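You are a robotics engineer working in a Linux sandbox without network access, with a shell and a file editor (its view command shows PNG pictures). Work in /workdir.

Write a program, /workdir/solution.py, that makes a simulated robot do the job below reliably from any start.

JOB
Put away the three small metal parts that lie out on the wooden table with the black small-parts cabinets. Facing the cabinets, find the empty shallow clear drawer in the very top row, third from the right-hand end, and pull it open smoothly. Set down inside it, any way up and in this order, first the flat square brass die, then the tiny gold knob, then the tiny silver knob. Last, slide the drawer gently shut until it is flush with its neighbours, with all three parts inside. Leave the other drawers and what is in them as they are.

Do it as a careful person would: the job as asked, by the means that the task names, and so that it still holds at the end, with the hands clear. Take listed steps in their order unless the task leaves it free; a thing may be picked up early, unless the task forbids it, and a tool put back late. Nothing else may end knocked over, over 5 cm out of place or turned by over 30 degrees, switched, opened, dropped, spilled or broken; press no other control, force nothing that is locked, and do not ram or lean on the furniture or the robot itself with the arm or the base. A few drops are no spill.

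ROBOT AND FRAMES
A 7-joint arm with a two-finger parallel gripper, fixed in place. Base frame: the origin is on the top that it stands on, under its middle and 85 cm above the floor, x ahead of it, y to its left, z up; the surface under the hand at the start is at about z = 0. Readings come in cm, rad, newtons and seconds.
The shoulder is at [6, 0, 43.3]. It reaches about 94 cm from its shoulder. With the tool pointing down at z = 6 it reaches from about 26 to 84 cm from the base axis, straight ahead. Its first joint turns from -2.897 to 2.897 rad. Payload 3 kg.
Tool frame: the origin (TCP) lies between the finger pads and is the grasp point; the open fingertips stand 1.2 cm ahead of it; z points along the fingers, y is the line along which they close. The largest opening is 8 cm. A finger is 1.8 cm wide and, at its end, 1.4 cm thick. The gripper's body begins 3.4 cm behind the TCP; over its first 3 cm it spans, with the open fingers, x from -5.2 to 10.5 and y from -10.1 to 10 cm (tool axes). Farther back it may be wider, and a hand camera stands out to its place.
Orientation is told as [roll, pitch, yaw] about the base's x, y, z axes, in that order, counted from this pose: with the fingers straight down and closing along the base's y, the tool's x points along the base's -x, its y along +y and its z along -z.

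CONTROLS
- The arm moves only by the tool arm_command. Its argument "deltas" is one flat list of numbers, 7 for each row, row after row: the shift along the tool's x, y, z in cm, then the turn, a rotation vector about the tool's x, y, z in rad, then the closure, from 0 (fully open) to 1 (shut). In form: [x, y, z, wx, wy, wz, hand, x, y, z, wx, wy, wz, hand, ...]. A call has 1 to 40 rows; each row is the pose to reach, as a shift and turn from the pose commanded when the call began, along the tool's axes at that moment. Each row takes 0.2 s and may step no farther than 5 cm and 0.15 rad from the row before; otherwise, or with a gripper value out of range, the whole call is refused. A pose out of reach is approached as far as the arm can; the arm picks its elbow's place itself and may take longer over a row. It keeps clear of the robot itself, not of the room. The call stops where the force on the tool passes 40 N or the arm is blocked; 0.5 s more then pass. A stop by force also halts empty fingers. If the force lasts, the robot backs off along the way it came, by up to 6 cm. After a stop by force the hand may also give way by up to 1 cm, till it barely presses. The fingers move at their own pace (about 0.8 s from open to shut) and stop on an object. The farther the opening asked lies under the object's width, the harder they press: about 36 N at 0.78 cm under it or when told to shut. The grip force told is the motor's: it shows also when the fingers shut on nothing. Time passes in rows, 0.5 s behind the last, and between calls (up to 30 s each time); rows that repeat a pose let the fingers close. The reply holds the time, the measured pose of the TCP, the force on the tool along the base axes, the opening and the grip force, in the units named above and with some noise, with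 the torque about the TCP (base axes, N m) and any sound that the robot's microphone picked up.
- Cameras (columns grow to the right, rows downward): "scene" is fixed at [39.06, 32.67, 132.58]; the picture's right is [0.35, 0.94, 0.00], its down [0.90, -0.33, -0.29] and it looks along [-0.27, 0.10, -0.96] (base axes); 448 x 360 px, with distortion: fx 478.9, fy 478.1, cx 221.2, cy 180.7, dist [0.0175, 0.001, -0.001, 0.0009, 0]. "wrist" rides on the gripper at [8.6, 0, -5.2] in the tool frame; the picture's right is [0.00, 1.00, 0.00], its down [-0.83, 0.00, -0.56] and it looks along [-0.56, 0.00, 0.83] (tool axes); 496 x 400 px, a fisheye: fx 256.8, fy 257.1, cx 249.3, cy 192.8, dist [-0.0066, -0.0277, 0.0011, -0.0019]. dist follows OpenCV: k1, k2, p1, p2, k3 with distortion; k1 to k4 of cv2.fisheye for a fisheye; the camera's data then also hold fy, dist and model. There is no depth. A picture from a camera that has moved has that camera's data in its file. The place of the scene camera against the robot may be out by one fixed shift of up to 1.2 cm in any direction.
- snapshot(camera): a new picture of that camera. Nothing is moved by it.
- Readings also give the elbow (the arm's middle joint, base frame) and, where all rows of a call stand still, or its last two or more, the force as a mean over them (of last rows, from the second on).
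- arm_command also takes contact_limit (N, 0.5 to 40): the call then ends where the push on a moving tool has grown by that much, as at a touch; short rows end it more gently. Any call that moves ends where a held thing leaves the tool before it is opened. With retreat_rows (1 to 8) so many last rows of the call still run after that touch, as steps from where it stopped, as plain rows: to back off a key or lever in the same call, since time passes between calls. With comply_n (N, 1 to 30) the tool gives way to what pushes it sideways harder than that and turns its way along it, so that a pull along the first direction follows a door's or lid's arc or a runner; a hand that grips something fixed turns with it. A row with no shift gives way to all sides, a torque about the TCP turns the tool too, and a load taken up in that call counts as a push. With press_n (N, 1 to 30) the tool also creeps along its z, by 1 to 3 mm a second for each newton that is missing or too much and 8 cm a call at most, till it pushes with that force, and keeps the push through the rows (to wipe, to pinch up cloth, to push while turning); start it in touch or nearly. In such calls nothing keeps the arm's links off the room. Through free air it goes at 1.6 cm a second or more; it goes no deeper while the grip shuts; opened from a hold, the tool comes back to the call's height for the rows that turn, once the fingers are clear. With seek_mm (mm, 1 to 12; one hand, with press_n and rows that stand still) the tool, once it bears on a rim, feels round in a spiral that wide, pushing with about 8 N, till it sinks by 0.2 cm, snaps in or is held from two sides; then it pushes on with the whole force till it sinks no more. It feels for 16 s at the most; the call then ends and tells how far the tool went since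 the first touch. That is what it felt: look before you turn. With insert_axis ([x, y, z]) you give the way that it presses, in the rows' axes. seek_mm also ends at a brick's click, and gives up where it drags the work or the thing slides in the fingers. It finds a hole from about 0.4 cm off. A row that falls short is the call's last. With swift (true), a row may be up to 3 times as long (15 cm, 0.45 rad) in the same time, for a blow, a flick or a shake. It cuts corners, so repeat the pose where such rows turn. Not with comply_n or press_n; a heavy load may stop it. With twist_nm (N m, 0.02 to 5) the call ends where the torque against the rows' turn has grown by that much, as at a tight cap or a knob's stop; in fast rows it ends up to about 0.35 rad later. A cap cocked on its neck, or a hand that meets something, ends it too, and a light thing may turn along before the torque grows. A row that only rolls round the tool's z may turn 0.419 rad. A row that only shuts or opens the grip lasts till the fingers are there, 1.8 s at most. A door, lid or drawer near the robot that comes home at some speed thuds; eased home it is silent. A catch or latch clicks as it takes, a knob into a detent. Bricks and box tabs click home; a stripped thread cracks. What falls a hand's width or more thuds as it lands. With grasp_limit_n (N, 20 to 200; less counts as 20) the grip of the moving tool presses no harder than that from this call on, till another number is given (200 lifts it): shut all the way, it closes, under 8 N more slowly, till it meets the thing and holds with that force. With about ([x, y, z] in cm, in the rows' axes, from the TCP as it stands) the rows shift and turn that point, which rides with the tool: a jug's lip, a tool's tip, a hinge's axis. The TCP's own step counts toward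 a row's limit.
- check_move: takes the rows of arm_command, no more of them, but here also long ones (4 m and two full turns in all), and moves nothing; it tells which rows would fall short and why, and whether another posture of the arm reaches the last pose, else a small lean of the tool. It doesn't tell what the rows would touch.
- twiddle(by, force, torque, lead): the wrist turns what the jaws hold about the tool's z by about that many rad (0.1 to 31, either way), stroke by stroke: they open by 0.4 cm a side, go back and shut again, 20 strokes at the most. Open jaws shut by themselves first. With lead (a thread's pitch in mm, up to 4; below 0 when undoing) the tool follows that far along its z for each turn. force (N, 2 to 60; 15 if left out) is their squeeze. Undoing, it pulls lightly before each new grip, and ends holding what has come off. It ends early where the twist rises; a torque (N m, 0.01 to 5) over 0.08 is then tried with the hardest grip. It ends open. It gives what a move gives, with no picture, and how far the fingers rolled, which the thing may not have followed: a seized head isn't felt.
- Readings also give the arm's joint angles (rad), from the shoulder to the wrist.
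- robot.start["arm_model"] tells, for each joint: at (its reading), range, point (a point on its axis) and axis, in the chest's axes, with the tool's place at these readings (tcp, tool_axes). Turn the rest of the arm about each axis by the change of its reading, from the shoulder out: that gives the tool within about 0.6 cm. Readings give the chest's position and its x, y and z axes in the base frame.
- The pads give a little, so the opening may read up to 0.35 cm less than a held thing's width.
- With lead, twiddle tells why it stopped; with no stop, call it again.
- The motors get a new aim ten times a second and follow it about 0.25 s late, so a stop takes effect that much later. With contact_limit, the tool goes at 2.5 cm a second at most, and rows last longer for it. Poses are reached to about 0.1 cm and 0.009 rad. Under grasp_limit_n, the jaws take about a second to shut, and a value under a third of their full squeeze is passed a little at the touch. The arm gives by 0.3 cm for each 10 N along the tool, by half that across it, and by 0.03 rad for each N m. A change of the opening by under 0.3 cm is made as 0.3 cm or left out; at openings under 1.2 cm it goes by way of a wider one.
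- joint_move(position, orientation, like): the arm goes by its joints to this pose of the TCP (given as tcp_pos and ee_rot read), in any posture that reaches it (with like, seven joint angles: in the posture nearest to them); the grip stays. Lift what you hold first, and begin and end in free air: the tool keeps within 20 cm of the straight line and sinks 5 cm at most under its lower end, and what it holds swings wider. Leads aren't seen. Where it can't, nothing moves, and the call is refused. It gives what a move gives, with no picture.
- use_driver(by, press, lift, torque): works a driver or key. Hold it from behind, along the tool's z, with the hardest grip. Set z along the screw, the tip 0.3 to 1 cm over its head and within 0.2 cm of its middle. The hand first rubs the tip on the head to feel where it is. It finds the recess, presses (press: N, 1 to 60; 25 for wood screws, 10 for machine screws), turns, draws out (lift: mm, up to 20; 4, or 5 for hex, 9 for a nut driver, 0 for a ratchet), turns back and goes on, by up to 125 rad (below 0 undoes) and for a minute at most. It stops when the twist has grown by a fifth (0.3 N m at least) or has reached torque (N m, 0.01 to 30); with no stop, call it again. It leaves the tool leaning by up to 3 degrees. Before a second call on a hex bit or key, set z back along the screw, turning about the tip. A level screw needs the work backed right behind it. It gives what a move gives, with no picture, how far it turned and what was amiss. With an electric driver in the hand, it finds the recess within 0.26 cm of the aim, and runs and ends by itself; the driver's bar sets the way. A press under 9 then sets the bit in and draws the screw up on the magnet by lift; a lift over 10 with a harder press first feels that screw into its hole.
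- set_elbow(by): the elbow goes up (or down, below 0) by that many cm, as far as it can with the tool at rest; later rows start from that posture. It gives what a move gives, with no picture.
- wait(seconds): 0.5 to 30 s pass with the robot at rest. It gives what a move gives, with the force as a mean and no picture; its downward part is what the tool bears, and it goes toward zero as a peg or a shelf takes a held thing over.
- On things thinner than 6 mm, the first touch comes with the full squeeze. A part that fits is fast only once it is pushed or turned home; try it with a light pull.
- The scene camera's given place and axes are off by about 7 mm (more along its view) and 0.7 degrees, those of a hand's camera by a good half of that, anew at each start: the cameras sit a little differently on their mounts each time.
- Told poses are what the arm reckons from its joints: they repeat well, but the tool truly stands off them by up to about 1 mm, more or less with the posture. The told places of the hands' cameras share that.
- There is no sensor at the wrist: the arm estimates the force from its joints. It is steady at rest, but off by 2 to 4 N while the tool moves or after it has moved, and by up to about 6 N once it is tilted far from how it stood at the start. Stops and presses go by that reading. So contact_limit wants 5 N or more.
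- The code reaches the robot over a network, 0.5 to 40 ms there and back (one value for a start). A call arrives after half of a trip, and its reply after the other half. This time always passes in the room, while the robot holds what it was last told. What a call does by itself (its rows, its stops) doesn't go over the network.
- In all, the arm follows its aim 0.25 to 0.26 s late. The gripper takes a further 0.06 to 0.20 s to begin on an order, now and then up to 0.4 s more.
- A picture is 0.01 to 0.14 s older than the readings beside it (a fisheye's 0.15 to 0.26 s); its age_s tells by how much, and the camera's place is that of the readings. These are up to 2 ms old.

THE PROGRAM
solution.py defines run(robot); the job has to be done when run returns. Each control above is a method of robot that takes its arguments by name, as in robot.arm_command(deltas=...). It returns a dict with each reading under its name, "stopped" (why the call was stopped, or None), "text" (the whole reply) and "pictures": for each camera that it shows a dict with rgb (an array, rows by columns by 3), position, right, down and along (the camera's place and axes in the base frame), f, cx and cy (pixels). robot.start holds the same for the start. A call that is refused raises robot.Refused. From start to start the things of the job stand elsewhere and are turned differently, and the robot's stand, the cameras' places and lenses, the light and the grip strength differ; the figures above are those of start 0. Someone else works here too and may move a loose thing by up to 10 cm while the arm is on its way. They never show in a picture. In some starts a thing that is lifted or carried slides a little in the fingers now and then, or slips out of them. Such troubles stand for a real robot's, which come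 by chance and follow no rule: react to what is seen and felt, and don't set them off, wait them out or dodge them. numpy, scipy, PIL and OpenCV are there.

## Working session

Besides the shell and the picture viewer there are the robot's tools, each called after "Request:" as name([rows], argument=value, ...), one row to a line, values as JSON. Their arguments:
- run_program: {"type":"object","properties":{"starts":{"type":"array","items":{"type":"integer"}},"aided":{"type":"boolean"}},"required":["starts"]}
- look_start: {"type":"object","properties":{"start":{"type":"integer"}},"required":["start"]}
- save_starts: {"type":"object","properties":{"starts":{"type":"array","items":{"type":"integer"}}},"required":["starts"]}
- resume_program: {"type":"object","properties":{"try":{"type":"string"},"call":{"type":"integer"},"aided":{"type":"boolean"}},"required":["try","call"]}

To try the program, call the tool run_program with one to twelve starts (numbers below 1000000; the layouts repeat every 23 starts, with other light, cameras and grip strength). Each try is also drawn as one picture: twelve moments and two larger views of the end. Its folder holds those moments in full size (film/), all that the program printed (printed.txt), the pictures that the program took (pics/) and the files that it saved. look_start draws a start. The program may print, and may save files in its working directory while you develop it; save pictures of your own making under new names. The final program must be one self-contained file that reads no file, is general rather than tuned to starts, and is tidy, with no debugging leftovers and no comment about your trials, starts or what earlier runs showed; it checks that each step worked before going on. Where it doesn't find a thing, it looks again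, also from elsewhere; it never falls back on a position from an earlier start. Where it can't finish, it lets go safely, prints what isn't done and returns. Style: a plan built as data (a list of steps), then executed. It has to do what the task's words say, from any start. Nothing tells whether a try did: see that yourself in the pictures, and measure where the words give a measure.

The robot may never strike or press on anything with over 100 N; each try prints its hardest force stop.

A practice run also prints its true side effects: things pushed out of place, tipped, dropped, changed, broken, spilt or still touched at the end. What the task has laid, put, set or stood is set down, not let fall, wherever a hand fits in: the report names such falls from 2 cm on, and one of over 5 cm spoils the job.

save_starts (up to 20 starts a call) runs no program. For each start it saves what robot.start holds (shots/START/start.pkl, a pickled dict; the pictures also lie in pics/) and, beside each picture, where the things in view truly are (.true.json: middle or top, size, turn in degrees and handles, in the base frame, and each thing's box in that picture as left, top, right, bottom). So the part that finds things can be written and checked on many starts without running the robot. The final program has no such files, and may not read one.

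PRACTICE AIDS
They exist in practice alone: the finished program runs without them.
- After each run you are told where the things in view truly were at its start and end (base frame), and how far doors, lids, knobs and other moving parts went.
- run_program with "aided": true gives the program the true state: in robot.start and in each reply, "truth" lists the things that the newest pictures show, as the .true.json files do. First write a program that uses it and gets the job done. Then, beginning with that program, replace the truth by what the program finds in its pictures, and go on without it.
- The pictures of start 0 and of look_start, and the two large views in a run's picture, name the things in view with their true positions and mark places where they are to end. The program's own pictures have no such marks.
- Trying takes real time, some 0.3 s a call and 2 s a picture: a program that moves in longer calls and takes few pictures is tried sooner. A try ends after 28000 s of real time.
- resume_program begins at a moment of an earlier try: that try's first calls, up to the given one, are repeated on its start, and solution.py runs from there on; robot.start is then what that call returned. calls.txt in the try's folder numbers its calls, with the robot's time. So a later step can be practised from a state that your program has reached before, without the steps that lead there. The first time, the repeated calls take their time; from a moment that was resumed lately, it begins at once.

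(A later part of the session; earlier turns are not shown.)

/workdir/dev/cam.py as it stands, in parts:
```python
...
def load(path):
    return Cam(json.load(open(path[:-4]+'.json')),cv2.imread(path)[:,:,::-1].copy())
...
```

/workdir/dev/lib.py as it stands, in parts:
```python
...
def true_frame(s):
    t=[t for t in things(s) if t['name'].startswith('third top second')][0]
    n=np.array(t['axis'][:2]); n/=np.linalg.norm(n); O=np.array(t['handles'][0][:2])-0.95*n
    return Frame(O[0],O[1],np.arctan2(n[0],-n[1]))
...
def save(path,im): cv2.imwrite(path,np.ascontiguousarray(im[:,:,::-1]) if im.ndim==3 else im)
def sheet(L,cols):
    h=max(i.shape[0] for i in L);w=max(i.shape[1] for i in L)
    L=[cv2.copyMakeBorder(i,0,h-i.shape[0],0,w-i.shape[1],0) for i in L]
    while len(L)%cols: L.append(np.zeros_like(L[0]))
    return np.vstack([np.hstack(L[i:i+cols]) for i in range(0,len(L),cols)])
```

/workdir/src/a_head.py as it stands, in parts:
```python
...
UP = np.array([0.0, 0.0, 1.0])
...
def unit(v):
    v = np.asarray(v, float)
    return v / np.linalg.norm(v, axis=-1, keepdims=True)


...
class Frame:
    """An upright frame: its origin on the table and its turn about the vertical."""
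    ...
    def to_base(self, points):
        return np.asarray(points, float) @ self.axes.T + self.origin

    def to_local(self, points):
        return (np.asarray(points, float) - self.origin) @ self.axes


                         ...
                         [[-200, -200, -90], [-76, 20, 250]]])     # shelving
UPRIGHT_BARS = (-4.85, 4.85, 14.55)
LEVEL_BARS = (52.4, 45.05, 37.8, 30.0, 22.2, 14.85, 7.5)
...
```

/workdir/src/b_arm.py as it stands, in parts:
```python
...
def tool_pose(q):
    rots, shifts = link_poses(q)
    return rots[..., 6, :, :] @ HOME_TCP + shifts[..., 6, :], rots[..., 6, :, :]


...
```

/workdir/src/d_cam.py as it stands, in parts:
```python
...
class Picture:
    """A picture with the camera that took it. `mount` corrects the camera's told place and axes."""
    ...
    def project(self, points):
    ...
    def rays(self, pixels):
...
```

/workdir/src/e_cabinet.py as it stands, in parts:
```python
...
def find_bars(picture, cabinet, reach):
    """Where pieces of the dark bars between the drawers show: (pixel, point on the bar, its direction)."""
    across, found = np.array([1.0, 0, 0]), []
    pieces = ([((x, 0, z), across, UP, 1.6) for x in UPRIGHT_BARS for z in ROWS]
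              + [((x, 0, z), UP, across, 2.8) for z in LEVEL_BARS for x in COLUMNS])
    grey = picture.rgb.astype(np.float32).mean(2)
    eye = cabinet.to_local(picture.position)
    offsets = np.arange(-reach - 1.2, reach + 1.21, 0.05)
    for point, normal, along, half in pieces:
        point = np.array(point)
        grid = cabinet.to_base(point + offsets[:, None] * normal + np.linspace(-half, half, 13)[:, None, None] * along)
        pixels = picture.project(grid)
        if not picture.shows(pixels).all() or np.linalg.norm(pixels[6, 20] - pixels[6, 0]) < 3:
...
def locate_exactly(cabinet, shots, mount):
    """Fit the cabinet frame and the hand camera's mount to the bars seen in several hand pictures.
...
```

Request:
run_program(starts=[12,18,4,11,7,20,33,45], aided=true)

```text
start 12: the program ran to its end; ended at 62 s after 48 calls; force stops 0; side effects: none; picture: runs/013_start12/film.png
truly, at the start (base frame, cm): third top second small parts cabinet drawer middle [39.5, -30.1, 54.9], slid to 0.0 (shut 0.0, open 12.5); brass die middle [8.8, -40.3, 0.6], turned -61.0 degrees; third top second small parts cabinet drawer inside top [39.7, -30.1, 53.2], turned -90.0 degrees; lid knob middle [0.0, -21.8, 1.1], turned 130.0 degrees; lid knob middle [10.9, -21.9, 1.1], turned -134.0 degrees
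truly, at the end (base frame, cm): third top second small parts cabinet drawer middle [39.5, -30.1, 54.9], slid to 0.0 (shut 0.0, open 12.5); brass die middle [8.8, -40.3, 0.6], turned -61.0 degrees; lid knob middle [0.0, -21.8, 1.1], turned 130.0 degrees; lid knob middle [10.9, -21.9, 1.1], turned -134.0 degrees; store table spares drawer middle [3.8, -12.0, -12.7], slid to 0.0 (shut 0.0, open 32.0); third left small parts cabinet drawer middle [39.5, -20.4, 10.2], slid to 0.0 (shut 0.0, open 12.5); box hinge leaf middle [39.0, -20.4, 1.2], turned to 0.0 degrees (shut 0.0, open 150.0); bottom left small parts cabinet drawer middle [39.5, -20.4, 2.9], slid to 0.0 (shut 0.0, open 12.5); box hinge middle [40.1, -20.4, 1.5], turned 90.0 degrees; third second small parts cabinet drawer middle [39.5, -30.1, 10.2], slid to 0.0 (shut 0.0, open 12.5); second left small parts cabinet drawer middle [39.5, -20.4, 17.5], slid to 0.0 (shut 0.0, open 12.5); bottom second small parts cabinet drawer middle [39.5, -30.1, 2.9], slid to 0.0 (shut 0.0, open 12.5); second second small parts cabinet drawer middle [39.5, -30.1, 17.5], slid to 0.0 (shut 0.0, open 12.5); satin lining middle [0.7, -51.7, 0.1], its own corners [[7.5, -59.1, 0.1], [7.9, -45.3, 0.1], [-5.8, -44.5, 0.1], [-6.2, -58.3, 0.2]], 100% lying open; top left small parts cabinet drawer middle [39.5, -20.4, 24.8], slid to 0.0 (shut 0.0, open 12.5); third third small parts cabinet drawer middle [39.5, -39.8, 10.2], slid to 0.0 (shut 0.0, open 12.5)
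truly, parts that move: third top second small parts cabinet drawer slides from 0 (shut) to 125 (open) mm: 0 at the start, 0 to 0 on the way, 0 at the end; third top third small parts cabinet drawer slides from 0 (shut) to 125 (open) mm: 0 at the start, 0 to 0 on the way, 0 at the end; third top right small parts cabinet drawer slides from 0 (shut) to 125 (open) mm: 0 at the start, 0 to 0 on the way, 0 at the end; third second third small parts cabinet drawer slides from 0 (shut) to 125 (open) mm: 0 at the start, 0 to 0 on the way, 0 at the end; third second right small parts cabinet drawer slides from 0 (shut) to 125 (open) mm: 0 at the start, 0 to 0 on the way, 0 at the end; third second second small parts cabinet drawer slides from 0 (shut) to 125 (open) mm: 0 at the start, 0 to 0 on the way, 0 at the end; third third third small parts cabinet drawer slides from 0 (shut) to 125 (open) mm: 0 at the start, 0 to 0 on the way, 0 at the end; third third right small parts cabinet drawer slides from 0 (shut) to 125 (open) mm: 0 at the start, 0 to 0 on the way, 0 at the end
['A0', 'T15', 'B0', 'C0', 'D0', 'E0', 'F0', 'L1', 'P0', 'P0', 'P0']

start 18: the program ran to its end; ended at 61 s after 51 calls; force stops 0; side effects: none; picture: runs/013_start18/film.png
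truly, at the start (base frame, cm): third top second small parts cabinet drawer middle [25.1, 39.5, 54.9], slid to 0.0 (shut 0.0, open 12.5); brass die middle [48.5, -8.8, 0.6], turned 95.0 degrees; third top second small parts cabinet drawer inside top [25.1, 39.6, 53.2], turned 0.0 degrees; lid knob middle [31.2, 4.3, 1.1], turned 38.0 degrees; lid knob middle [36.5, 11.9, 1.1], turned 132.0 degrees; third top right small parts cabinet drawer middle [44.5, 39.5, 54.9], slid to 0.0 (shut 0.0, open 12.5); third top third small parts cabinet drawer middle [34.8, 39.5, 54.9], slid to 0.0 (shut 0.0, open 12.5); lid knob middle [34.9, 39.6, 54.3], turned -180.0 degrees; third second right small parts cabinet drawer middle [44.5, 39.5, 47.6], slid to 0.0 (shut 0.0, open 12.5); third second third small parts cabinet drawer middle [34.8, 39.5, 47.6], slid to 0.0 (shut 0.0, open 12.5); third second second small parts cabinet drawer middle [25.1, 39.5, 47.6], slid to 0.0 (shut 0.0, open 12.5); third top left small parts cabinet drawer middle [15.4, 39.5, 54.9], slid to 0.0 (shut 0.0, open 12.5); third third right small parts cabinet drawer middle [44.5, 39.5, 40.3], slid to 0.0 (shut 0.0, open 12.5); third third third small parts cabinet drawer middle [34.8, 39.5, 40.3], slid to 0.0 (shut 0.0, open 12.5); third third second small parts cabinet drawer middle [25.1, 39.5, 40.3], slid to 0.0 (shut 0.0, open 12.5); third second left small parts cabinet drawer middle [15.4, 39.5, 47.6], slid to 0.0 (shut 0.0, open 12.5)
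truly, at the end (base frame, cm): third top second small parts cabinet drawer middle [25.1, 39.5, 54.9], slid to 0.0 (shut 0.0, open 12.5); brass die middle [48.5, -8.8, 0.6], turned 95.0 degrees; third top second small parts cabinet drawer inside top [25.1, 39.6, 53.2], turned 0.0 degrees; lid knob middle [31.2, 4.3, 1.1], turned 38.0 degrees; lid knob middle [36.5, 11.9, 1.1], turned 132.0 degrees; satin lining middle [46.7, 0.7, 0.1], its own corners [[54.1, 7.5, 0.1], [40.3, 7.9, 0.1], [39.5, -5.9, 0.1], [53.3, -6.2, 0.2]], 100% lying open; box hinge leaf middle [34.8, 39.0, 8.5], turned to 0.0 degrees (shut 0.0, open 150.0); third third small parts cabinet drawer middle [34.8, 39.5, 10.2], slid to 0.0 (shut 0.0, open 12.5); box hinge leaf middle [34.8, 39.0, 1.2], turned to 0.0 degrees (shut 0.0, open 150.0); box hinge middle [34.8, 40.1, 8.8], turned -180.0 degrees; bottom third small parts cabinet drawer middle [34.8, 39.5, 2.9], slid to 0.0 (shut 0.0, open 12.5); third right small parts cabinet drawer middle [44.5, 39.5, 10.2], slid to 0.0 (shut 0.0, open 12.5); box hinge middle [34.8, 40.1, 1.5], turned -180.0 degrees; bottom right small parts cabinet drawer middle [44.5, 39.5, 2.9], slid to 0.0 (shut 0.0, open 12.5); third second small parts cabinet drawer middle [25.1, 39.5, 10.2], slid to 0.0 (shut 0.0, open 12.5); bottom second small parts cabinet drawer middle [25.1, 39.5, 2.9], slid to 0.0 (shut 0.0, open 12.5)
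truly, parts that move: third top second small parts cabinet drawer slides from 0 (shut) to 125 (open) mm: 0 at the start, 0 to 0 on the way, 0 at the end; third top right small parts cabinet drawer slides from 0 (shut) to 125 (open) mm: 0 at the start, 0 to 0 on the way, 0 at the end; third top third small parts cabinet drawer slides from 0 (shut) to 125 (open) mm: 0 at the start, 0 to 0 on the way, 0 at the end; third second right small parts cabinet drawer slides from 0 (shut) to 125 (open) mm: 0 at the start, 0 to 0 on the way, 0 at the end; third second third small parts cabinet drawer slides from 0 (shut) to 125 (open) mm: 0 at the start, 0 to 0 on the way, 0 at the end; third second second small parts cabinet drawer slides from 0 (shut) to 125 (open) mm: 0 at the start, 0 to 0 on the way, 0 at the end; third top left small parts cabinet drawer slides from 0 (shut) to 125 (open) mm: 0 at the start, 0 to 0 on the way, 0 at the end; third third right small parts cabinet drawer slides from 0 (shut) to 125 (open) mm: 0 at the start, 0 to 0 on the way, 0 at the end
['A0', 'T45', 'B0', 'C1', 'D0', 'E2', 'F0', 'L1', 'P0', 'P0', 'P0']

start 4: the program ran to its end; ended at 59 s after 46 calls; force stops 0; side effects: none; picture: runs/013_start4/film.png
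truly, at the start (base frame, cm): third top second small parts cabinet drawer middle [-6.6, 49.2, 54.9], slid to 0.0 (shut 0.0, open 12.5); brass die middle [25.9, 25.3, 0.6], turned -48.0 degrees; third top second small parts cabinet drawer inside top [-6.7, 49.4, 53.2], turned 45.0 degrees; lid knob middle [26.3, 41.4, 1.1], turned -50.0 degrees; lid knob middle [29.7, 20.9, 1.1], turned -100.0 degrees
truly, at the end (base frame, cm): third top second small parts cabinet drawer middle [-6.6, 49.2, 54.9], slid to 0.0 (shut 0.0, open 12.5); brass die middle [25.9, 25.3, 0.6], turned -48.0 degrees; third top second small parts cabinet drawer inside top [-6.7, 49.4, 53.2], turned 45.0 degrees; lid knob middle [26.3, 41.4, 1.1], turned -50.0 degrees; lid knob middle [29.7, 20.9, 1.1], turned -100.0 degrees; satin lining middle [36.1, 37.0, 0.1], its own corners [[36.5, 47.1, 0.1], [26.5, 37.6, 0.1], [35.6, 27.4, 0.1], [45.6, 36.9, 0.2]], 100% lying open; store table spares drawer middle [5.8, 11.2, -12.7], slid to 0.0 (shut 0.0, open 32.0)
truly, parts that move: third top second small parts cabinet drawer slides from 0 (shut) to 125 (open) mm: 0 at the start, 0 to 0 on the way, 0 at the end; third top third small parts cabinet drawer slides from 0 (shut) to 125 (open) mm: 0 at the start, 0 to 0 on the way, 0 at the end; third top right small parts cabinet drawer slides from 0 (shut) to 125 (open) mm: 0 at the start, 0 to 0 on the way, 0 at the end; third second third small parts cabinet drawer slides from 0 (shut) to 125 (open) mm: 0 at the start, 0 to 0 on the way, 0 at the end; third second right small parts cabinet drawer slides from 0 (shut) to 125 (open) mm: 0 at the start, 0 to 0 on the way, 0 at the end; third second second small parts cabinet drawer slides from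 0 (shut) to 125 (open) mm: 0 at the start, 0 to 0 on the way, 0 at the end; third third third small parts cabinet drawer slides from 0 (shut) to 125 (open) mm: 0 at the start, 0 to 0 on the way, 0 at the end; third third right small parts cabinet drawer slides from 0 (shut) to 125 (open) mm: 0 at the start, 0 to 0 on the way, 0 at the end
['A0', 'T15', 'B0', 'C0', 'D0', 'E0', 'F0', 'L1', 'P0', 'P0', 'P0']

start 11: the program ran to its end; ended at 55 s after 45 calls; force stops 0; side effects: none; picture: runs/013_start11/film.png
truly, at the start (base frame, cm): third top second small parts cabinet drawer middle [0.5, 56.3, 54.9], slid to 0.0 (shut 0.0, open 12.5); brass die middle [29.5, 23.5, 0.6], turned 129.0 degrees; lid knob middle [35.9, 38.0, 1.1], turned -49.0 degrees; lid knob middle [19.4, 22.3, 1.1], turned -65.0 degrees
truly, at the end (base frame, cm): third top second small parts cabinet drawer middle [0.5, 56.3, 54.9], slid to 0.0 (shut 0.0, open 12.5); brass die middle [29.5, 23.5, 0.6], turned 129.0 degrees; lid knob middle [35.9, 38.0, 1.1], turned -49.0 degrees; lid knob middle [19.4, 22.3, 1.1], turned -65.0 degrees; store table spares drawer middle [12.9, 18.3, -12.7], slid to 0.0 (shut 0.0, open 32.0); satin lining middle [43.2, 44.1, 0.1], its own corners [[43.6, 54.2, 0.1], [33.6, 44.7, 0.1], [42.7, 34.4, 0.1], [52.7, 43.9, 0.2]], 100% lying open; third left small parts cabinet drawer middle [-6.4, 49.5, 10.2], slid to 0.0 (shut 0.0, open 12.5); box hinge leaf middle [-6.0, 49.1, 1.2], turned to 0.0 degrees (shut 0.0, open 150.0); bottom left small parts cabinet drawer middle [-6.4, 49.5, 2.9], slid to 0.0 (shut 0.0, open 12.5); box hinge middle [-6.8, 49.9, 1.5], turned -135.0 degrees; second left small parts cabinet drawer middle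 [-6.4, 49.5, 17.5], slid to 0.0 (shut 0.0, open 12.5); third second small parts cabinet drawer middle [0.5, 56.3, 10.2], slid to 0.0 (shut 0.0, open 12.5); bottom second small parts cabinet drawer middle [0.5, 56.3, 2.9], slid to 0.0 (shut 0.0, open 12.5); second second small parts cabinet drawer middle [0.5, 56.3, 17.5], slid to 0.0 (shut 0.0, open 12.5); top left small parts cabinet drawer middle [-6.4, 49.5, 24.8], slid to 0.0 (shut 0.0, open 12.5); second second right small parts cabinet drawer middle [-17.6, 38.2, 17.5], slid to 0.0 (shut 0.0, open 12.5)
truly, parts that move: third top second small parts cabinet drawer slides from 0 (shut) to 125 (open) mm: 0 at the start, 0 to 0 on the way, 0 at the end; third top third small parts cabinet drawer slides from 0 (shut) to 125 (open) mm: 0 at the start, 0 to 0 on the way, 0 at the end; third top right small parts cabinet drawer slides from 0 (shut) to 125 (open) mm: 0 at the start, 0 to 0 on the way, 0 at the end; third second third small parts cabinet drawer slides from 0 (shut) to 125 (open) mm: 0 at the start, 0 to 0 on the way, 0 at the end; third second right small parts cabinet drawer slides from 0 (shut) to 125 (open) mm: 0 at the start, 0 to 0 on the way, 0 at the end; third second second small parts cabinet drawer slides from 0 (shut) to 125 (open) mm: 0 at the start, 0 to 0 on the way, 0 at the end; third third third small parts cabinet drawer slides from 0 (shut) to 125 (open) mm: 0 at the start, 0 to 0 on the way, 0 at the end; third third right small parts cabinet drawer slides from 0 (shut) to 125 (open) mm: 0 at the start, 0 to 0 on the way, 0 at the end
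['A0', 'T15', 'B0', 'C0', 'D0', 'E1', 'F0', 'L1', 'P0', 'P0', 'P0']

start 7: the program ran to its end; ended at 50 s after 40 calls; force stops 0; side effects: none; picture: runs/013_start7/film.png
truly, at the start (base frame, cm): third top second small parts cabinet drawer middle [30.2, 39.5, 54.9], slid to 0.0 (shut 0.0, open 12.5); brass die middle [37.0, 8.9, 0.6], turned 156.0 degrees; lid knob middle [11.1, -8.1, 1.1], turned 27.0 degrees; lid knob middle [16.1, 4.2, 1.1], turned 61.0 degrees; third top left small parts cabinet drawer middle [20.5, 39.5, 54.9], slid to 0.0 (shut 0.0, open 12.5); fourth top right small parts cabinet drawer middle [4.6, 39.5, 54.9], slid to 0.0 (shut 0.0, open 12.5); third second left small parts cabinet drawer middle [20.5, 39.5, 47.6], slid to 0.0 (shut 0.0, open 12.5); third top third small parts cabinet drawer middle [39.9, 39.5, 54.9], slid to 0.0 (shut 0.0, open 12.5); fourth top third small parts cabinet drawer middle [-5.1, 39.5, 54.9], slid to 0.0 (shut 0.0, open 12.5); third second second small parts cabinet drawer middle [30.2, 39.5, 47.6], slid to 0.0 (shut 0.0, open 12.5); fourth second right small parts cabinet drawer middle [4.6, 39.5, 47.6], slid to 0.0 (shut 0.0, open 12.5); third third left small parts cabinet drawer middle [20.5, 39.5, 40.3], slid to 0.0 (shut 0.0, open 12.5); third second third small parts cabinet drawer middle [39.9, 39.5, 47.6], slid to 0.0 (shut 0.0, open 12.5); fourth second third small parts cabinet drawer middle [-5.1, 39.5, 47.6], slid to 0.0 (shut 0.0, open 12.5); third third second small parts cabinet drawer middle [30.2, 39.5, 40.3], slid to 0.0 (shut 0.0, open 12.5); fourth third right small parts cabinet drawer middle [4.6, 39.5, 40.3], slid to 0.0 (shut 0.0, open 12.5)
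truly, at the end (base frame, cm): third top second small parts cabinet drawer middle [30.2, 39.5, 54.9], slid to 0.0 (shut 0.0, open 12.5); brass die middle [37.0, 8.9, 0.6], turned 156.0 degrees; lid knob middle [11.1, -8.1, 1.1], turned 27.0 degrees; lid knob middle [16.1, 4.2, 1.1], turned 61.0 degrees; store table spares drawer middle [12.0, 3.8, -12.7], slid to 0.0 (shut 0.0, open 32.0); satin lining middle [51.7, 0.6, 0.1], its own corners [[59.1, 7.5, 0.1], [45.3, 7.8, 0.1], [44.5, -5.9, 0.1], [58.3, -6.2, 0.2]], 100% lying open; bottom left small parts cabinet drawer middle [20.5, 39.5, 2.9], slid to 0.0 (shut 0.0, open 12.5); third left small parts cabinet drawer middle [20.5, 39.5, 10.2], slid to 0.0 (shut 0.0, open 12.5); bottom second small parts cabinet drawer middle [30.2, 39.5, 2.9], slid to 0.0 (shut 0.0, open 12.5); third second small parts cabinet drawer middle [30.2, 39.5, 10.2], slid to 0.0 (shut 0.0, open 12.5); second left small parts cabinet drawer middle [20.5, 39.5, 17.5], slid to 0.0 (shut 0.0, open 12.5); second second small parts cabinet drawer middle [30.2, 39.5, 17.5], slid to 0.0 (shut 0.0, open 12.5); second bottom right small parts cabinet drawer middle [4.6, 39.5, 2.9], slid to 0.0 (shut 0.0, open 12.5); second third right small parts cabinet drawer middle [4.6, 39.5, 10.2], slid to 0.0 (shut 0.0, open 12.5); bottom third small parts cabinet drawer middle [39.9, 39.5, 2.9], slid to 0.0 (shut 0.0, open 12.5); top left small parts cabinet drawer middle [20.5, 39.5, 24.8], slid to 0.0 (shut 0.0, open 12.5)
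truly, parts that move: third top second small parts cabinet drawer slides from 0 (shut) to 125 (open) mm: 0 at the start, 0 to 0 on the way, 0 at the end; third top left small parts cabinet drawer slides from 0 (shut) to 125 (open) mm: 0 at the start, 0 to 0 on the way, 0 at the end; fourth top right small parts cabinet drawer slides from 0 (shut) to 125 (open) mm: 0 at the start, 0 to 0 on the way, 0 at the end; third second left small parts cabinet drawer slides from 0 (shut) to 125 (open) mm: 0 at the start, 0 to 0 on the way, 0 at the end; third top third small parts cabinet drawer slides from 0 (shut) to 125 (open) mm: 0 at the start, 0 to 0 on the way, 0 at the end; fourth top third small parts cabinet drawer slides from 0 (shut) to 125 (open) mm: 0 at the start, 0 to 0 on the way, 0 at the end; third second second small parts cabinet drawer slides from 0 (shut) to 125 (open) mm: 0 at the start, 0 to 0 on the way, 0 at the end; fourth second right small parts cabinet drawer slides from 0 (shut) to 125 (open) mm: 0 at the start, 0 to 0 on the way, 0 at the end
['A0', 'T30', 'B0', 'C1', 'D0', 'E2', 'F0', 'L1', 'P0', 'P50']

start 20: the program ran to its end; ended at 54 s after 42 calls; force stops 0; side effects: none; picture: runs/013_start20/film.png
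truly, at the start (base frame, cm): third top second small parts cabinet drawer middle [30.2, 39.5, 54.9], slid to 0.0 (shut 0.0, open 12.5); brass die middle [29.4, -2.2, 0.6], turned 44.0 degrees; lid knob middle [54.1, 11.9, 1.1], turned 64.0 degrees; fourth top right small parts cabinet drawer middle [4.6, 39.5, 54.9], slid to 0.0 (shut 0.0, open 12.5); third top left small parts cabinet drawer middle [20.5, 39.5, 54.9], slid to 0.0 (shut 0.0, open 12.5); fourth top third small parts cabinet drawer middle [-5.1, 39.5, 54.9], slid to 0.0 (shut 0.0, open 12.5); fourth second right small parts cabinet drawer middle [4.6, 39.5, 47.6], slid to 0.0 (shut 0.0, open 12.5); third second left small parts cabinet drawer middle [20.5, 39.5, 47.6], slid to 0.0 (shut 0.0, open 12.5); fourth second third small parts cabinet drawer middle [-5.1, 39.5, 47.6], slid to 0.0 (shut 0.0, open 12.5); fourth top second small parts cabinet drawer middle [-14.8, 39.5, 54.9], slid to 0.0 (shut 0.0, open 12.5); fourth third right small parts cabinet drawer middle [4.6, 39.5, 40.3], slid to 0.0 (shut 0.0, open 12.5); third second second small parts cabinet drawer middle [30.2, 39.5, 47.6], slid to 0.0 (shut 0.0, open 12.5); fourth second second small parts cabinet drawer middle [-14.8, 39.5, 47.6], slid to 0.0 (shut 0.0, open 12.5); third third left small parts cabinet drawer middle [20.5, 39.5, 40.3], slid to 0.0 (shut 0.0, open 12.5); fourth third third small parts cabinet drawer middle [-5.1, 39.5, 40.3], slid to 0.0 (shut 0.0, open 12.5); third top third small parts cabinet drawer middle [39.9, 39.5, 54.9], slid to 0.0 (shut 0.0, open 12.5)
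truly, at the end (base frame, cm): third top second small parts cabinet drawer middle [30.2, 39.5, 54.9], slid to 0.0 (shut 0.0, open 12.5); brass die middle [39.0, -4.1, 0.6], turned 44.0 degrees; lid knob middle [54.1, 11.9, 1.1], turned 64.0 degrees; satin lining middle [51.7, 0.6, 0.1], its own corners [[59.1, 7.5, 0.1], [45.3, 7.8, 0.1], [44.5, -5.9, 0.1], [58.3, -6.2, 0.2]], 100% lying open; third right small parts cabinet drawer middle [49.6, 39.5, 10.2], slid to 0.0 (shut 0.0, open 12.5); bottom right small parts cabinet drawer middle [49.6, 39.5, 2.9], slid to 0.0 (shut 0.0, open 12.5); second right small parts cabinet drawer middle [49.6, 39.5, 17.5], slid to 0.0 (shut 0.0, open 12.5); third third small parts cabinet drawer middle [39.9, 39.5, 10.2], slid to 0.0 (shut 0.0, open 12.5); bottom third small parts cabinet drawer middle [39.9, 39.5, 2.9], slid to 0.0 (shut 0.0, open 12.5); second third small parts cabinet drawer middle [39.9, 39.5, 17.5], slid to 0.0 (shut 0.0, open 12.5); top right small parts cabinet drawer middle [49.6, 39.5, 24.8], slid to 0.0 (shut 0.0, open 12.5); dehumidifier power switch middle [84.0, 26.4, -2.4], turned to -7.0 degrees (shut -7.0, open 7.0); top third small parts cabinet drawer middle [39.9, 39.5, 24.8], slid to 0.0 (shut 0.0, open 12.5); third second small parts cabinet drawer middle [30.2, 39.5, 10.2], slid to 0.0 (shut 0.0, open 12.5); bottom second small parts cabinet drawer middle [30.2, 39.5, 2.9], slid to 0.0 (shut 0.0, open 12.5); third bottom right small parts cabinet drawer middle [49.6, 39.5, 33.0], slid to 0.0 (shut 0.0, open 12.5)
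truly, parts that move: third top second small parts cabinet drawer slides from 0 (shut) to 125 (open) mm: 0 at the start, 0 to 0 on the way, 0 at the end; fourth top right small parts cabinet drawer slides from 0 (shut) to 125 (open) mm: 0 at the start, 0 to 0 on the way, 0 at the end; third top left small parts cabinet drawer slides from 0 (shut) to 125 (open) mm: 0 at the start, 0 to 0 on the way, 0 at the end; fourth top third small parts cabinet drawer slides from 0 (shut) to 125 (open) mm: 0 at the start, 0 to 0 on the way, 0 at the end; fourth second right small parts cabinet drawer slides from 0 (shut) to 125 (open) mm: 0 at the start, 0 to 0 on the way, 0 at the end; third second left small parts cabinet drawer slides from 0 (shut) to 125 (open) mm: 0 at the start, 0 to 0 on the way, 0 at the end; fourth second third small parts cabinet drawer slides from 0 (shut) to 125 (open) mm: 0 at the start, 0 to 0 on the way, 0 at the end; fourth top second small parts cabinet drawer slides from 0 (shut) to 125 (open) mm: 0 at the start, 0 to 0 on the way, 0 at the end
['A0', 'T30', 'B0', 'C0', 'D0', 'E2', 'F0', 'L1', 'P0', 'P0']

start 33: the program ran to its end; ended at 58 s after 45 calls; force stops 0; side effects: none; picture: runs/013_start33/film.png
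truly, at the start (base frame, cm): third top second small parts cabinet drawer middle [7.5, 63.4, 54.9], slid to 0.0 (shut 0.0, open 12.5); brass die middle [52.3, 39.3, 0.6], turned -44.0 degrees
truly, at the end (base frame, cm): third top second small parts cabinet drawer middle [7.5, 63.4, 54.9], slid to 0.0 (shut 0.0, open 12.5); brass die middle [52.3, 39.3, 0.6], turned -44.0 degrees; lid knob middle [31.7, 42.4, 1.1], turned -14.0 degrees; lid knob middle [31.6, 20.3, 1.1], turned 111.0 degrees; store table spares drawer middle [19.9, 25.3, -12.7], slid to 0.0 (shut 0.0, open 32.0); satin lining middle [50.2, 51.2, 0.1], its own corners [[50.6, 61.3, 0.1], [40.6, 51.8, 0.1], [49.8, 41.5, 0.1], [59.8, 51.0, 0.2]], 100% lying open
truly, parts that move: third top second small parts cabinet drawer slides from 0 (shut) to 125 (open) mm: 0 at the start, 0 to 0 on the way, 0 at the end; third top third small parts cabinet drawer slides from 0 (shut) to 125 (open) mm: 0 at the start, 0 to 0 on the way, 0 at the end; third second second small parts cabinet drawer slides from 0 (shut) to 125 (open) mm: 0 at the start, 0 to 0 on the way, 0 at the end; third top left small parts cabinet drawer slides from 0 (shut) to 125 (open) mm: 0 at the start, 0 to 0 on the way, 0 at the end; third second third small parts cabinet drawer slides from 0 (shut) to 125 (open) mm: 0 at the start, 0 to 0 on the way, 0 at the end; third top right small parts cabinet drawer slides from 0 (shut) to 125 (open) mm: 0 at the start, 0 to 0 on the way, 0 at the end; third second left small parts cabinet drawer slides from 0 (shut) to 125 (open) mm: 0 at the start, 0 to 0 on the way, 0 at the end; third second right small parts cabinet drawer slides from 0 (shut) to 125 (open) mm: 0 at the start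, 0 to 0 on the way, 0 at the end
['A0', 'T15', 'B2', 'C0', 'D0', 'E0', 'F0', 'L1', 'P0', 'P0', 'P0']

start 45: the program ran to its end; ended at 54 s after 43 calls; force stops 0; side effects: none; picture: runs/013_start45/film.png
truly, at the start (base frame, cm): third top second small parts cabinet drawer middle [35.2, 39.5, 54.9], slid to 0.0 (shut 0.0, open 12.5); brass die middle [29.6, 7.8, 0.6], turned -137.0 degrees; lid knob middle [38.5, 7.9, 1.1], turned -44.0 degrees; lid knob middle [23.3, 8.2, 1.1], turned 159.0 degrees; third top left small parts cabinet drawer middle [25.5, 39.5, 54.9], slid to 0.0 (shut 0.0, open 12.5); fourth top right small parts cabinet drawer middle [9.6, 39.5, 54.9], slid to 0.0 (shut 0.0, open 12.5); third second left small parts cabinet drawer middle [25.5, 39.5, 47.6], slid to 0.0 (shut 0.0, open 12.5); third second second small parts cabinet drawer middle [35.2, 39.5, 47.6], slid to 0.0 (shut 0.0, open 12.5); third top third small parts cabinet drawer middle [44.9, 39.5, 54.9], slid to 0.0 (shut 0.0, open 12.5); fourth second right small parts cabinet drawer middle [9.6, 39.5, 47.6], slid to 0.0 (shut 0.0, open 12.5); third second third small parts cabinet drawer middle [44.9, 39.5, 47.6], slid to 0.0 (shut 0.0, open 12.5); third third left small parts cabinet drawer middle [25.5, 39.5, 40.3], slid to 0.0 (shut 0.0, open 12.5); fourth top third small parts cabinet drawer middle [-0.1, 39.5, 54.9], slid to 0.0 (shut 0.0, open 12.5); third third second small parts cabinet drawer middle [35.2, 39.5, 40.3], slid to 0.0 (shut 0.0, open 12.5); third top right small parts cabinet drawer middle [54.6, 39.5, 54.9], slid to 0.0 (shut 0.0, open 12.5); fourth third right small parts cabinet drawer middle [9.6, 39.5, 40.3], slid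 to 0.0 (shut 0.0, open 12.5)
truly, at the end (base frame, cm): third top second small parts cabinet drawer middle [35.2, 39.5, 54.9], slid to 0.0 (shut 0.0, open 12.5); brass die middle [29.6, 7.8, 0.6], turned -137.0 degrees; lid knob middle [38.5, 7.9, 1.1], turned -44.0 degrees; lid knob middle [23.3, 8.2, 1.1], turned 159.0 degrees; store table spares drawer middle [17.0, 3.8, -12.7], slid to 0.0 (shut 0.0, open 32.0); box hinge leaf middle [25.5, 39.0, 1.2], turned to 0.0 degrees (shut 0.0, open 150.0); bottom left small parts cabinet drawer middle [25.5, 39.5, 2.9], slid to 0.0 (shut 0.0, open 12.5); box hinge middle [25.5, 40.0, 1.5], turned 180.0 degrees; second left small parts cabinet drawer middle [25.5, 39.5, 17.5], slid to 0.0 (shut 0.0, open 12.5); third second small parts cabinet drawer middle [35.2, 39.5, 10.2], slid to 0.0 (shut 0.0, open 12.5); bottom second small parts cabinet drawer middle [35.2, 39.5, 2.9], slid to 0.0 (shut 0.0, open 12.5); second second small parts cabinet drawer middle [35.2, 39.5, 17.5], slid to 0.0 (shut 0.0, open 12.5); satin lining middle [56.7, 0.6, 0.1], its own corners [[64.1, 7.5, 0.1], [50.3, 7.8, 0.1], [49.5, -5.9, 0.1], [63.3, -6.2, 0.2]], 100% lying open; top left small parts cabinet drawer middle [25.5, 39.5, 24.8], slid to 0.0 (shut 0.0, open 12.5); top second small parts cabinet drawer middle [35.2, 39.5, 24.8], slid to 0.0 (shut 0.0, open 12.5); third third small parts cabinet drawer middle [44.9, 39.5, 10.2], slid to 0.0 (shut 0.0, open 12.5)
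truly, parts that move: third top second small parts cabinet drawer slides from 0 (shut) to 125 (open) mm: 0 at the start, 0 to 0 on the way, 0 at the end; third top left small parts cabinet drawer slides from 0 (shut) to 125 (open) mm: 0 at the start, 0 to 0 on the way, 0 at the end; fourth top right small parts cabinet drawer slides from 0 (shut) to 125 (open) mm: 0 at the start, 0 to 0 on the way, 0 at the end; third second left small parts cabinet drawer slides from 0 (shut) to 125 (open) mm: 0 at the start, 0 to 0 on the way, 0 at the end; third second second small parts cabinet drawer slides from 0 (shut) to 125 (open) mm: 0 at the start, 0 to 0 on the way, 0 at the end; third top third small parts cabinet drawer slides from 0 (shut) to 125 (open) mm: 0 at the start, 0 to 0 on the way, 0 at the end; fourth second right small parts cabinet drawer slides from 0 (shut) to 125 (open) mm: 0 at the start, 0 to 0 on the way, 0 at the end; third second third small parts cabinet drawer slides from 0 (shut) to 125 (open) mm: 0 at the start, 0 to 0 on the way, 0 at the end
['A0', 'T15', 'B0', 'C0', 'D0', 'E1', 'F0', 'L1', 'P0', 'P0', 'P0']
```

```bash
cd /workdir && cat > /tmp/t5.py <<'E'
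import sys,time; sys.path.insert(0,'/workdir/dev')
from lib import *
S=(12,18,4,11,7,20,33,45)
for sub in ('ATBCDEF','ABD','ACD','ADF','ATDF','ABDF','ABCDF'):
    o=[]
    for s in S:
        shots,parts,pose=pickle.load(open(f'runs/013_start{s}/survey.pkl','rb')); T=true_frame(s)
        F,m,n=locate_exactly(Frame(*pose),[x[1] for x in shots if x[0][0] in sub],np.zeros(6))
        e=np.r_[T.to_local(F.origin)[:2],(F.heading-T.heading+180)%360-180,n]
        o.append(e)
        if len(sub)==7: print(s,e,m[:3],np.degrees(m[3:]))
    o=np.array(o); print(sub,'mean',o.mean(0),'std',o.std(0))
E
OMP_NUM_THREADS=1 python3 /tmp/t5.py
```

```text
12 [  0.06   0.43   0.18 120.  ] [-0.05  0.02  0.01] [ 0.01 -0.23  0.22]
18 [  0.04   0.35  -0.03 121.  ] [-0.1   0.16 -0.01] [ 0.25 -0.43  0.09]
4 [  0.12   0.26   0.01 126.  ] [-0.05 -0.11 -0.28] [-0.01  0.17 -0.34]
11 [  0.16   0.22   0.1  107.  ] [-0.1   0.14 -0.25] [ 0.27  0.24 -0.34]
7 [ -0.02   0.1   -0.22 115.  ] [-0.17 -0.21  1.  ] [-0.17 -0.7   0.47]
20 [ -0.15   0.2   -0.04 118.  ] [ 0.05 -0.06  0.71] [-0.04 -0.04  0.04]
33 [ -0.2    0.31   0.1  111.  ] [-0.12 -0.29  0.31] [ 0.18 -0.36  0.46]
45 [  0.2    0.41  -0.16 110.  ] [ 0.17 -0.16 -0.21] [-0.15  0.24 -0.31]
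ATBCDEF mean [  0.03   0.28  -0.01 116.  ] std [0.13 0.1  0.13 6.  ]
ABD mean [ 0.03  0.33  0.04 72.5 ] std [0.13 0.11 0.14 2.96]
ACD mean [ 0.03  0.27  0.13 68.38] std [0.14 0.12 0.17 2.45]
ADF mean [ 0.05  0.33  0.05 51.62] std [0.14 0.14 0.13 2.55]
ATDF mean [ 0.02  0.23  0.1  66.  ] std [0.14 0.11 0.13 2.24]
ABDF mean [ 0.04  0.33  0.03 77.62] std [0.13 0.11 0.12 2.83]
ABCDF mean [ 0.03  0.31  0.02 99.88] std [0.14 0.11 0.13 2.67]
```

```bash
cd /workdir && cat > /tmp/t6.py <<'E'
import sys,time; sys.path.insert(0,'/workdir/dev')
from lib import *
S=(12,18,4,11,7,20,33,45)
D=[]
for s in S:
    shots,parts,pose=pickle.load(open(f'runs/013_start{s}/survey.pkl','rb')); T=true_frame(s)
    sh=[x[1] for x in shots if x[0][0] in 'ATBCDEF']
    F,m,n=locate_exactly(Frame(*pose),sh,np.zeros(6))
    seen=[(x,find_bars(Picture(x,m),F,0.6)) for x in sh]
    D.append((T,m,[(x,*map(np.array,zip(*b))) for x,b in seen if b]))
kn=np.array([-3,-1.5,-.8,-.3,-.1,0,.1,.3,.8,1.5,3])
def res(x,full=False):
    g=x[:32]; R=[];info=[]
    for i,(T,m0,seen) in enumerate(D):
        y=x[32+9*i:41+9*i]; m=y[:6]; F=Frame(*(T.pose+y[6:]))
        for sh,px,pt,dr in seen:
            p=Picture(sh,m); eye=F.to_local(p.position); pt=pt.copy(); v=dr[:,2]>0
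            sl=np.where(v,eye[0]-pt[:,0],eye[2]-pt[:,2])/-eye[1]
            iu=abs(pt[:,:1]-UPRIGHT_BARS).argmin(1); iz=abs(pt[:,2:]-LEVEL_BARS).argmin(1)
            pt[:,0]+=v*(g[iu]+np.interp(sl,kn,g[10:21])); pt[:,2]+=~v*(g[3+iz]+np.interp(sl,kn,g[21:32]))
            pl=unit(np.cross(F.to_base(pt)-p.position,dr@F.axes.T)); r=(pl*p.rays(px)).sum(1)*p.focal[0]
            R.append(r); info.append(np.c_[v,sl,r])
        R.append(np.r_[m[:3]*1.5,m[3:]*60,y[6:]*[8,8,400]])
    if full: return np.vstack(info)
    return np.concatenate(R+[g[:10]*5,np.diff(g[10:21])*2,np.diff(g[21:32])*2])
x=np.r_[np.zeros(32),np.concatenate([np.r_[d[1],0,0,0] for d in D])]
f=least_squares(res,x,loss='soft_l1',f_scale=0.4); x=f.x
print(x[:3],x[3:10]);print(kn);print(x[10:21]);print(x[21:32]); print(x[32:].reshape(-1,9)*[1,1,1,57,57,57,1,1,57])
I=res(x,True); print('rms',I[I[:,0]==1,2].std(),I[I[:,0]==0,2].std(), [np.histogram(I[I[:,0]==k,1],kn)[0] for k in(1,0)])
E
OMP_NUM_THREADS=1 python3 /tmp/t6.py
```

```text
[-0.01  0.01 -0.  ] [-0.13 -0.2  -0.08  0.16 -0.    0.07  0.21]
[-3.  -1.5 -0.8 -0.3 -0.1  0.   0.1  0.3  0.8  1.5  3. ]
[-0.23 -0.14 -0.14 -0.04  0.07 -0.02  0.14  0.13  0.27  0.36  0.36]
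[-0.06 -0.06 -0.06  0.07  0.21  0.    0.19  0.42  0.23  0.33  0.29]
[[-0.08  0.06 -0.06 -0.03 -0.3   0.19  0.16 -0.    0.13]
 [-0.1   0.19 -0.07  0.23 -0.51  0.06 -0.    0.11  0.04]
 [-0.08 -0.08 -0.35 -0.04  0.09 -0.36  0.06  0.04 -0.  ]
 [-0.15  0.18 -0.28  0.23  0.11 -0.39  0.11  0.06  0.03]
 [-0.19 -0.2   0.93 -0.17 -0.78  0.47 -0.07 -0.16 -0.09]
 [ 0.03 -0.03  0.64 -0.08 -0.13  0.01 -0.19 -0.06 -0.01]
 [-0.14 -0.25  0.25  0.11 -0.42  0.42 -0.21 -0.14  0.02]
 [ 0.15 -0.13 -0.28 -0.19  0.19 -0.3   0.15  0.14 -0.03]]
rms 0.3379888901486322 0.33189078668585403 [array([  4,  27,  39,  44,  36,  14,  44, 241, 142,   0]), array([  0,   0,  16,  17,   0,  18,  37,  74, 174,  94])]
```

```bash
cd /workdir && python3 - <<'E'
p='src/a_head.py'; s=open(p).read()
s=s.replace("UPRIGHT_BARS = (","BAR_DEPTH = 0.27\nUPRIGHT_BARS = (")
open(p,'w').write(s)
p='src/e_cabinet.py'; s=open(p).read()
s=s.replace("((x, 0, z), across","((x, BAR_DEPTH, z), across").replace("((x, 0, z), UP","((x, BAR_DEPTH, z), UP")
open(p,'w').write(s)
E
cat > dev/data.py <<'E'
from lib import *
def survey(s,run='013'):
    f=f'/tmp/sv_{run}_{s}.pkl'
    if os.path.exists(f): 
        shots,parts,pose,m=pickle.load(open(f,'rb')); return shots,parts,Frame(*pose),m
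    shots,parts,pose=pickle.load(open(f'/workdir/runs/{run}_start{s}/survey.pkl','rb'))
    F,m,n=locate_exactly(Frame(*pose),[x[1] for x in shots if x[0][0] in 'ATBCDEF'],np.zeros(6))
    pickle.dump((shots,parts,F.pose,m),open(f,'wb')); return shots,parts,F,m
S8=(12,18,4,11,7,20,33,45)
E
cat > /tmp/t7.py <<'E'
import sys,time; sys.path.insert(0,'/workdir/dev')
from data import *
L=[]
for s in S8:
    shots,parts,F,m=survey(s); n=0
    for tag,sh,q in shots:
        if tag[0]!='P': continue
        p=Picture(sh,m); tcp=tool_pose(q)[0]
        t=min(parts,key=lambda t:np.linalg.norm(np.array(t['centre'])-tcp))
        u=p.project(t['centre']).astype(int); h=60 if 'die' in t['name'] else 40
        c=p.rgb[max(u[1]-h,0):u[1]+h,u[0]-h:u[0]+h]; L.append(cv2.resize(c,(300,300),interpolation=cv2.INTER_CUBIC)); n+=1
save('/tmp/a.png',sheet(L,6))
E
python3 /tmp/t7.py
```

```text
(no output)
```

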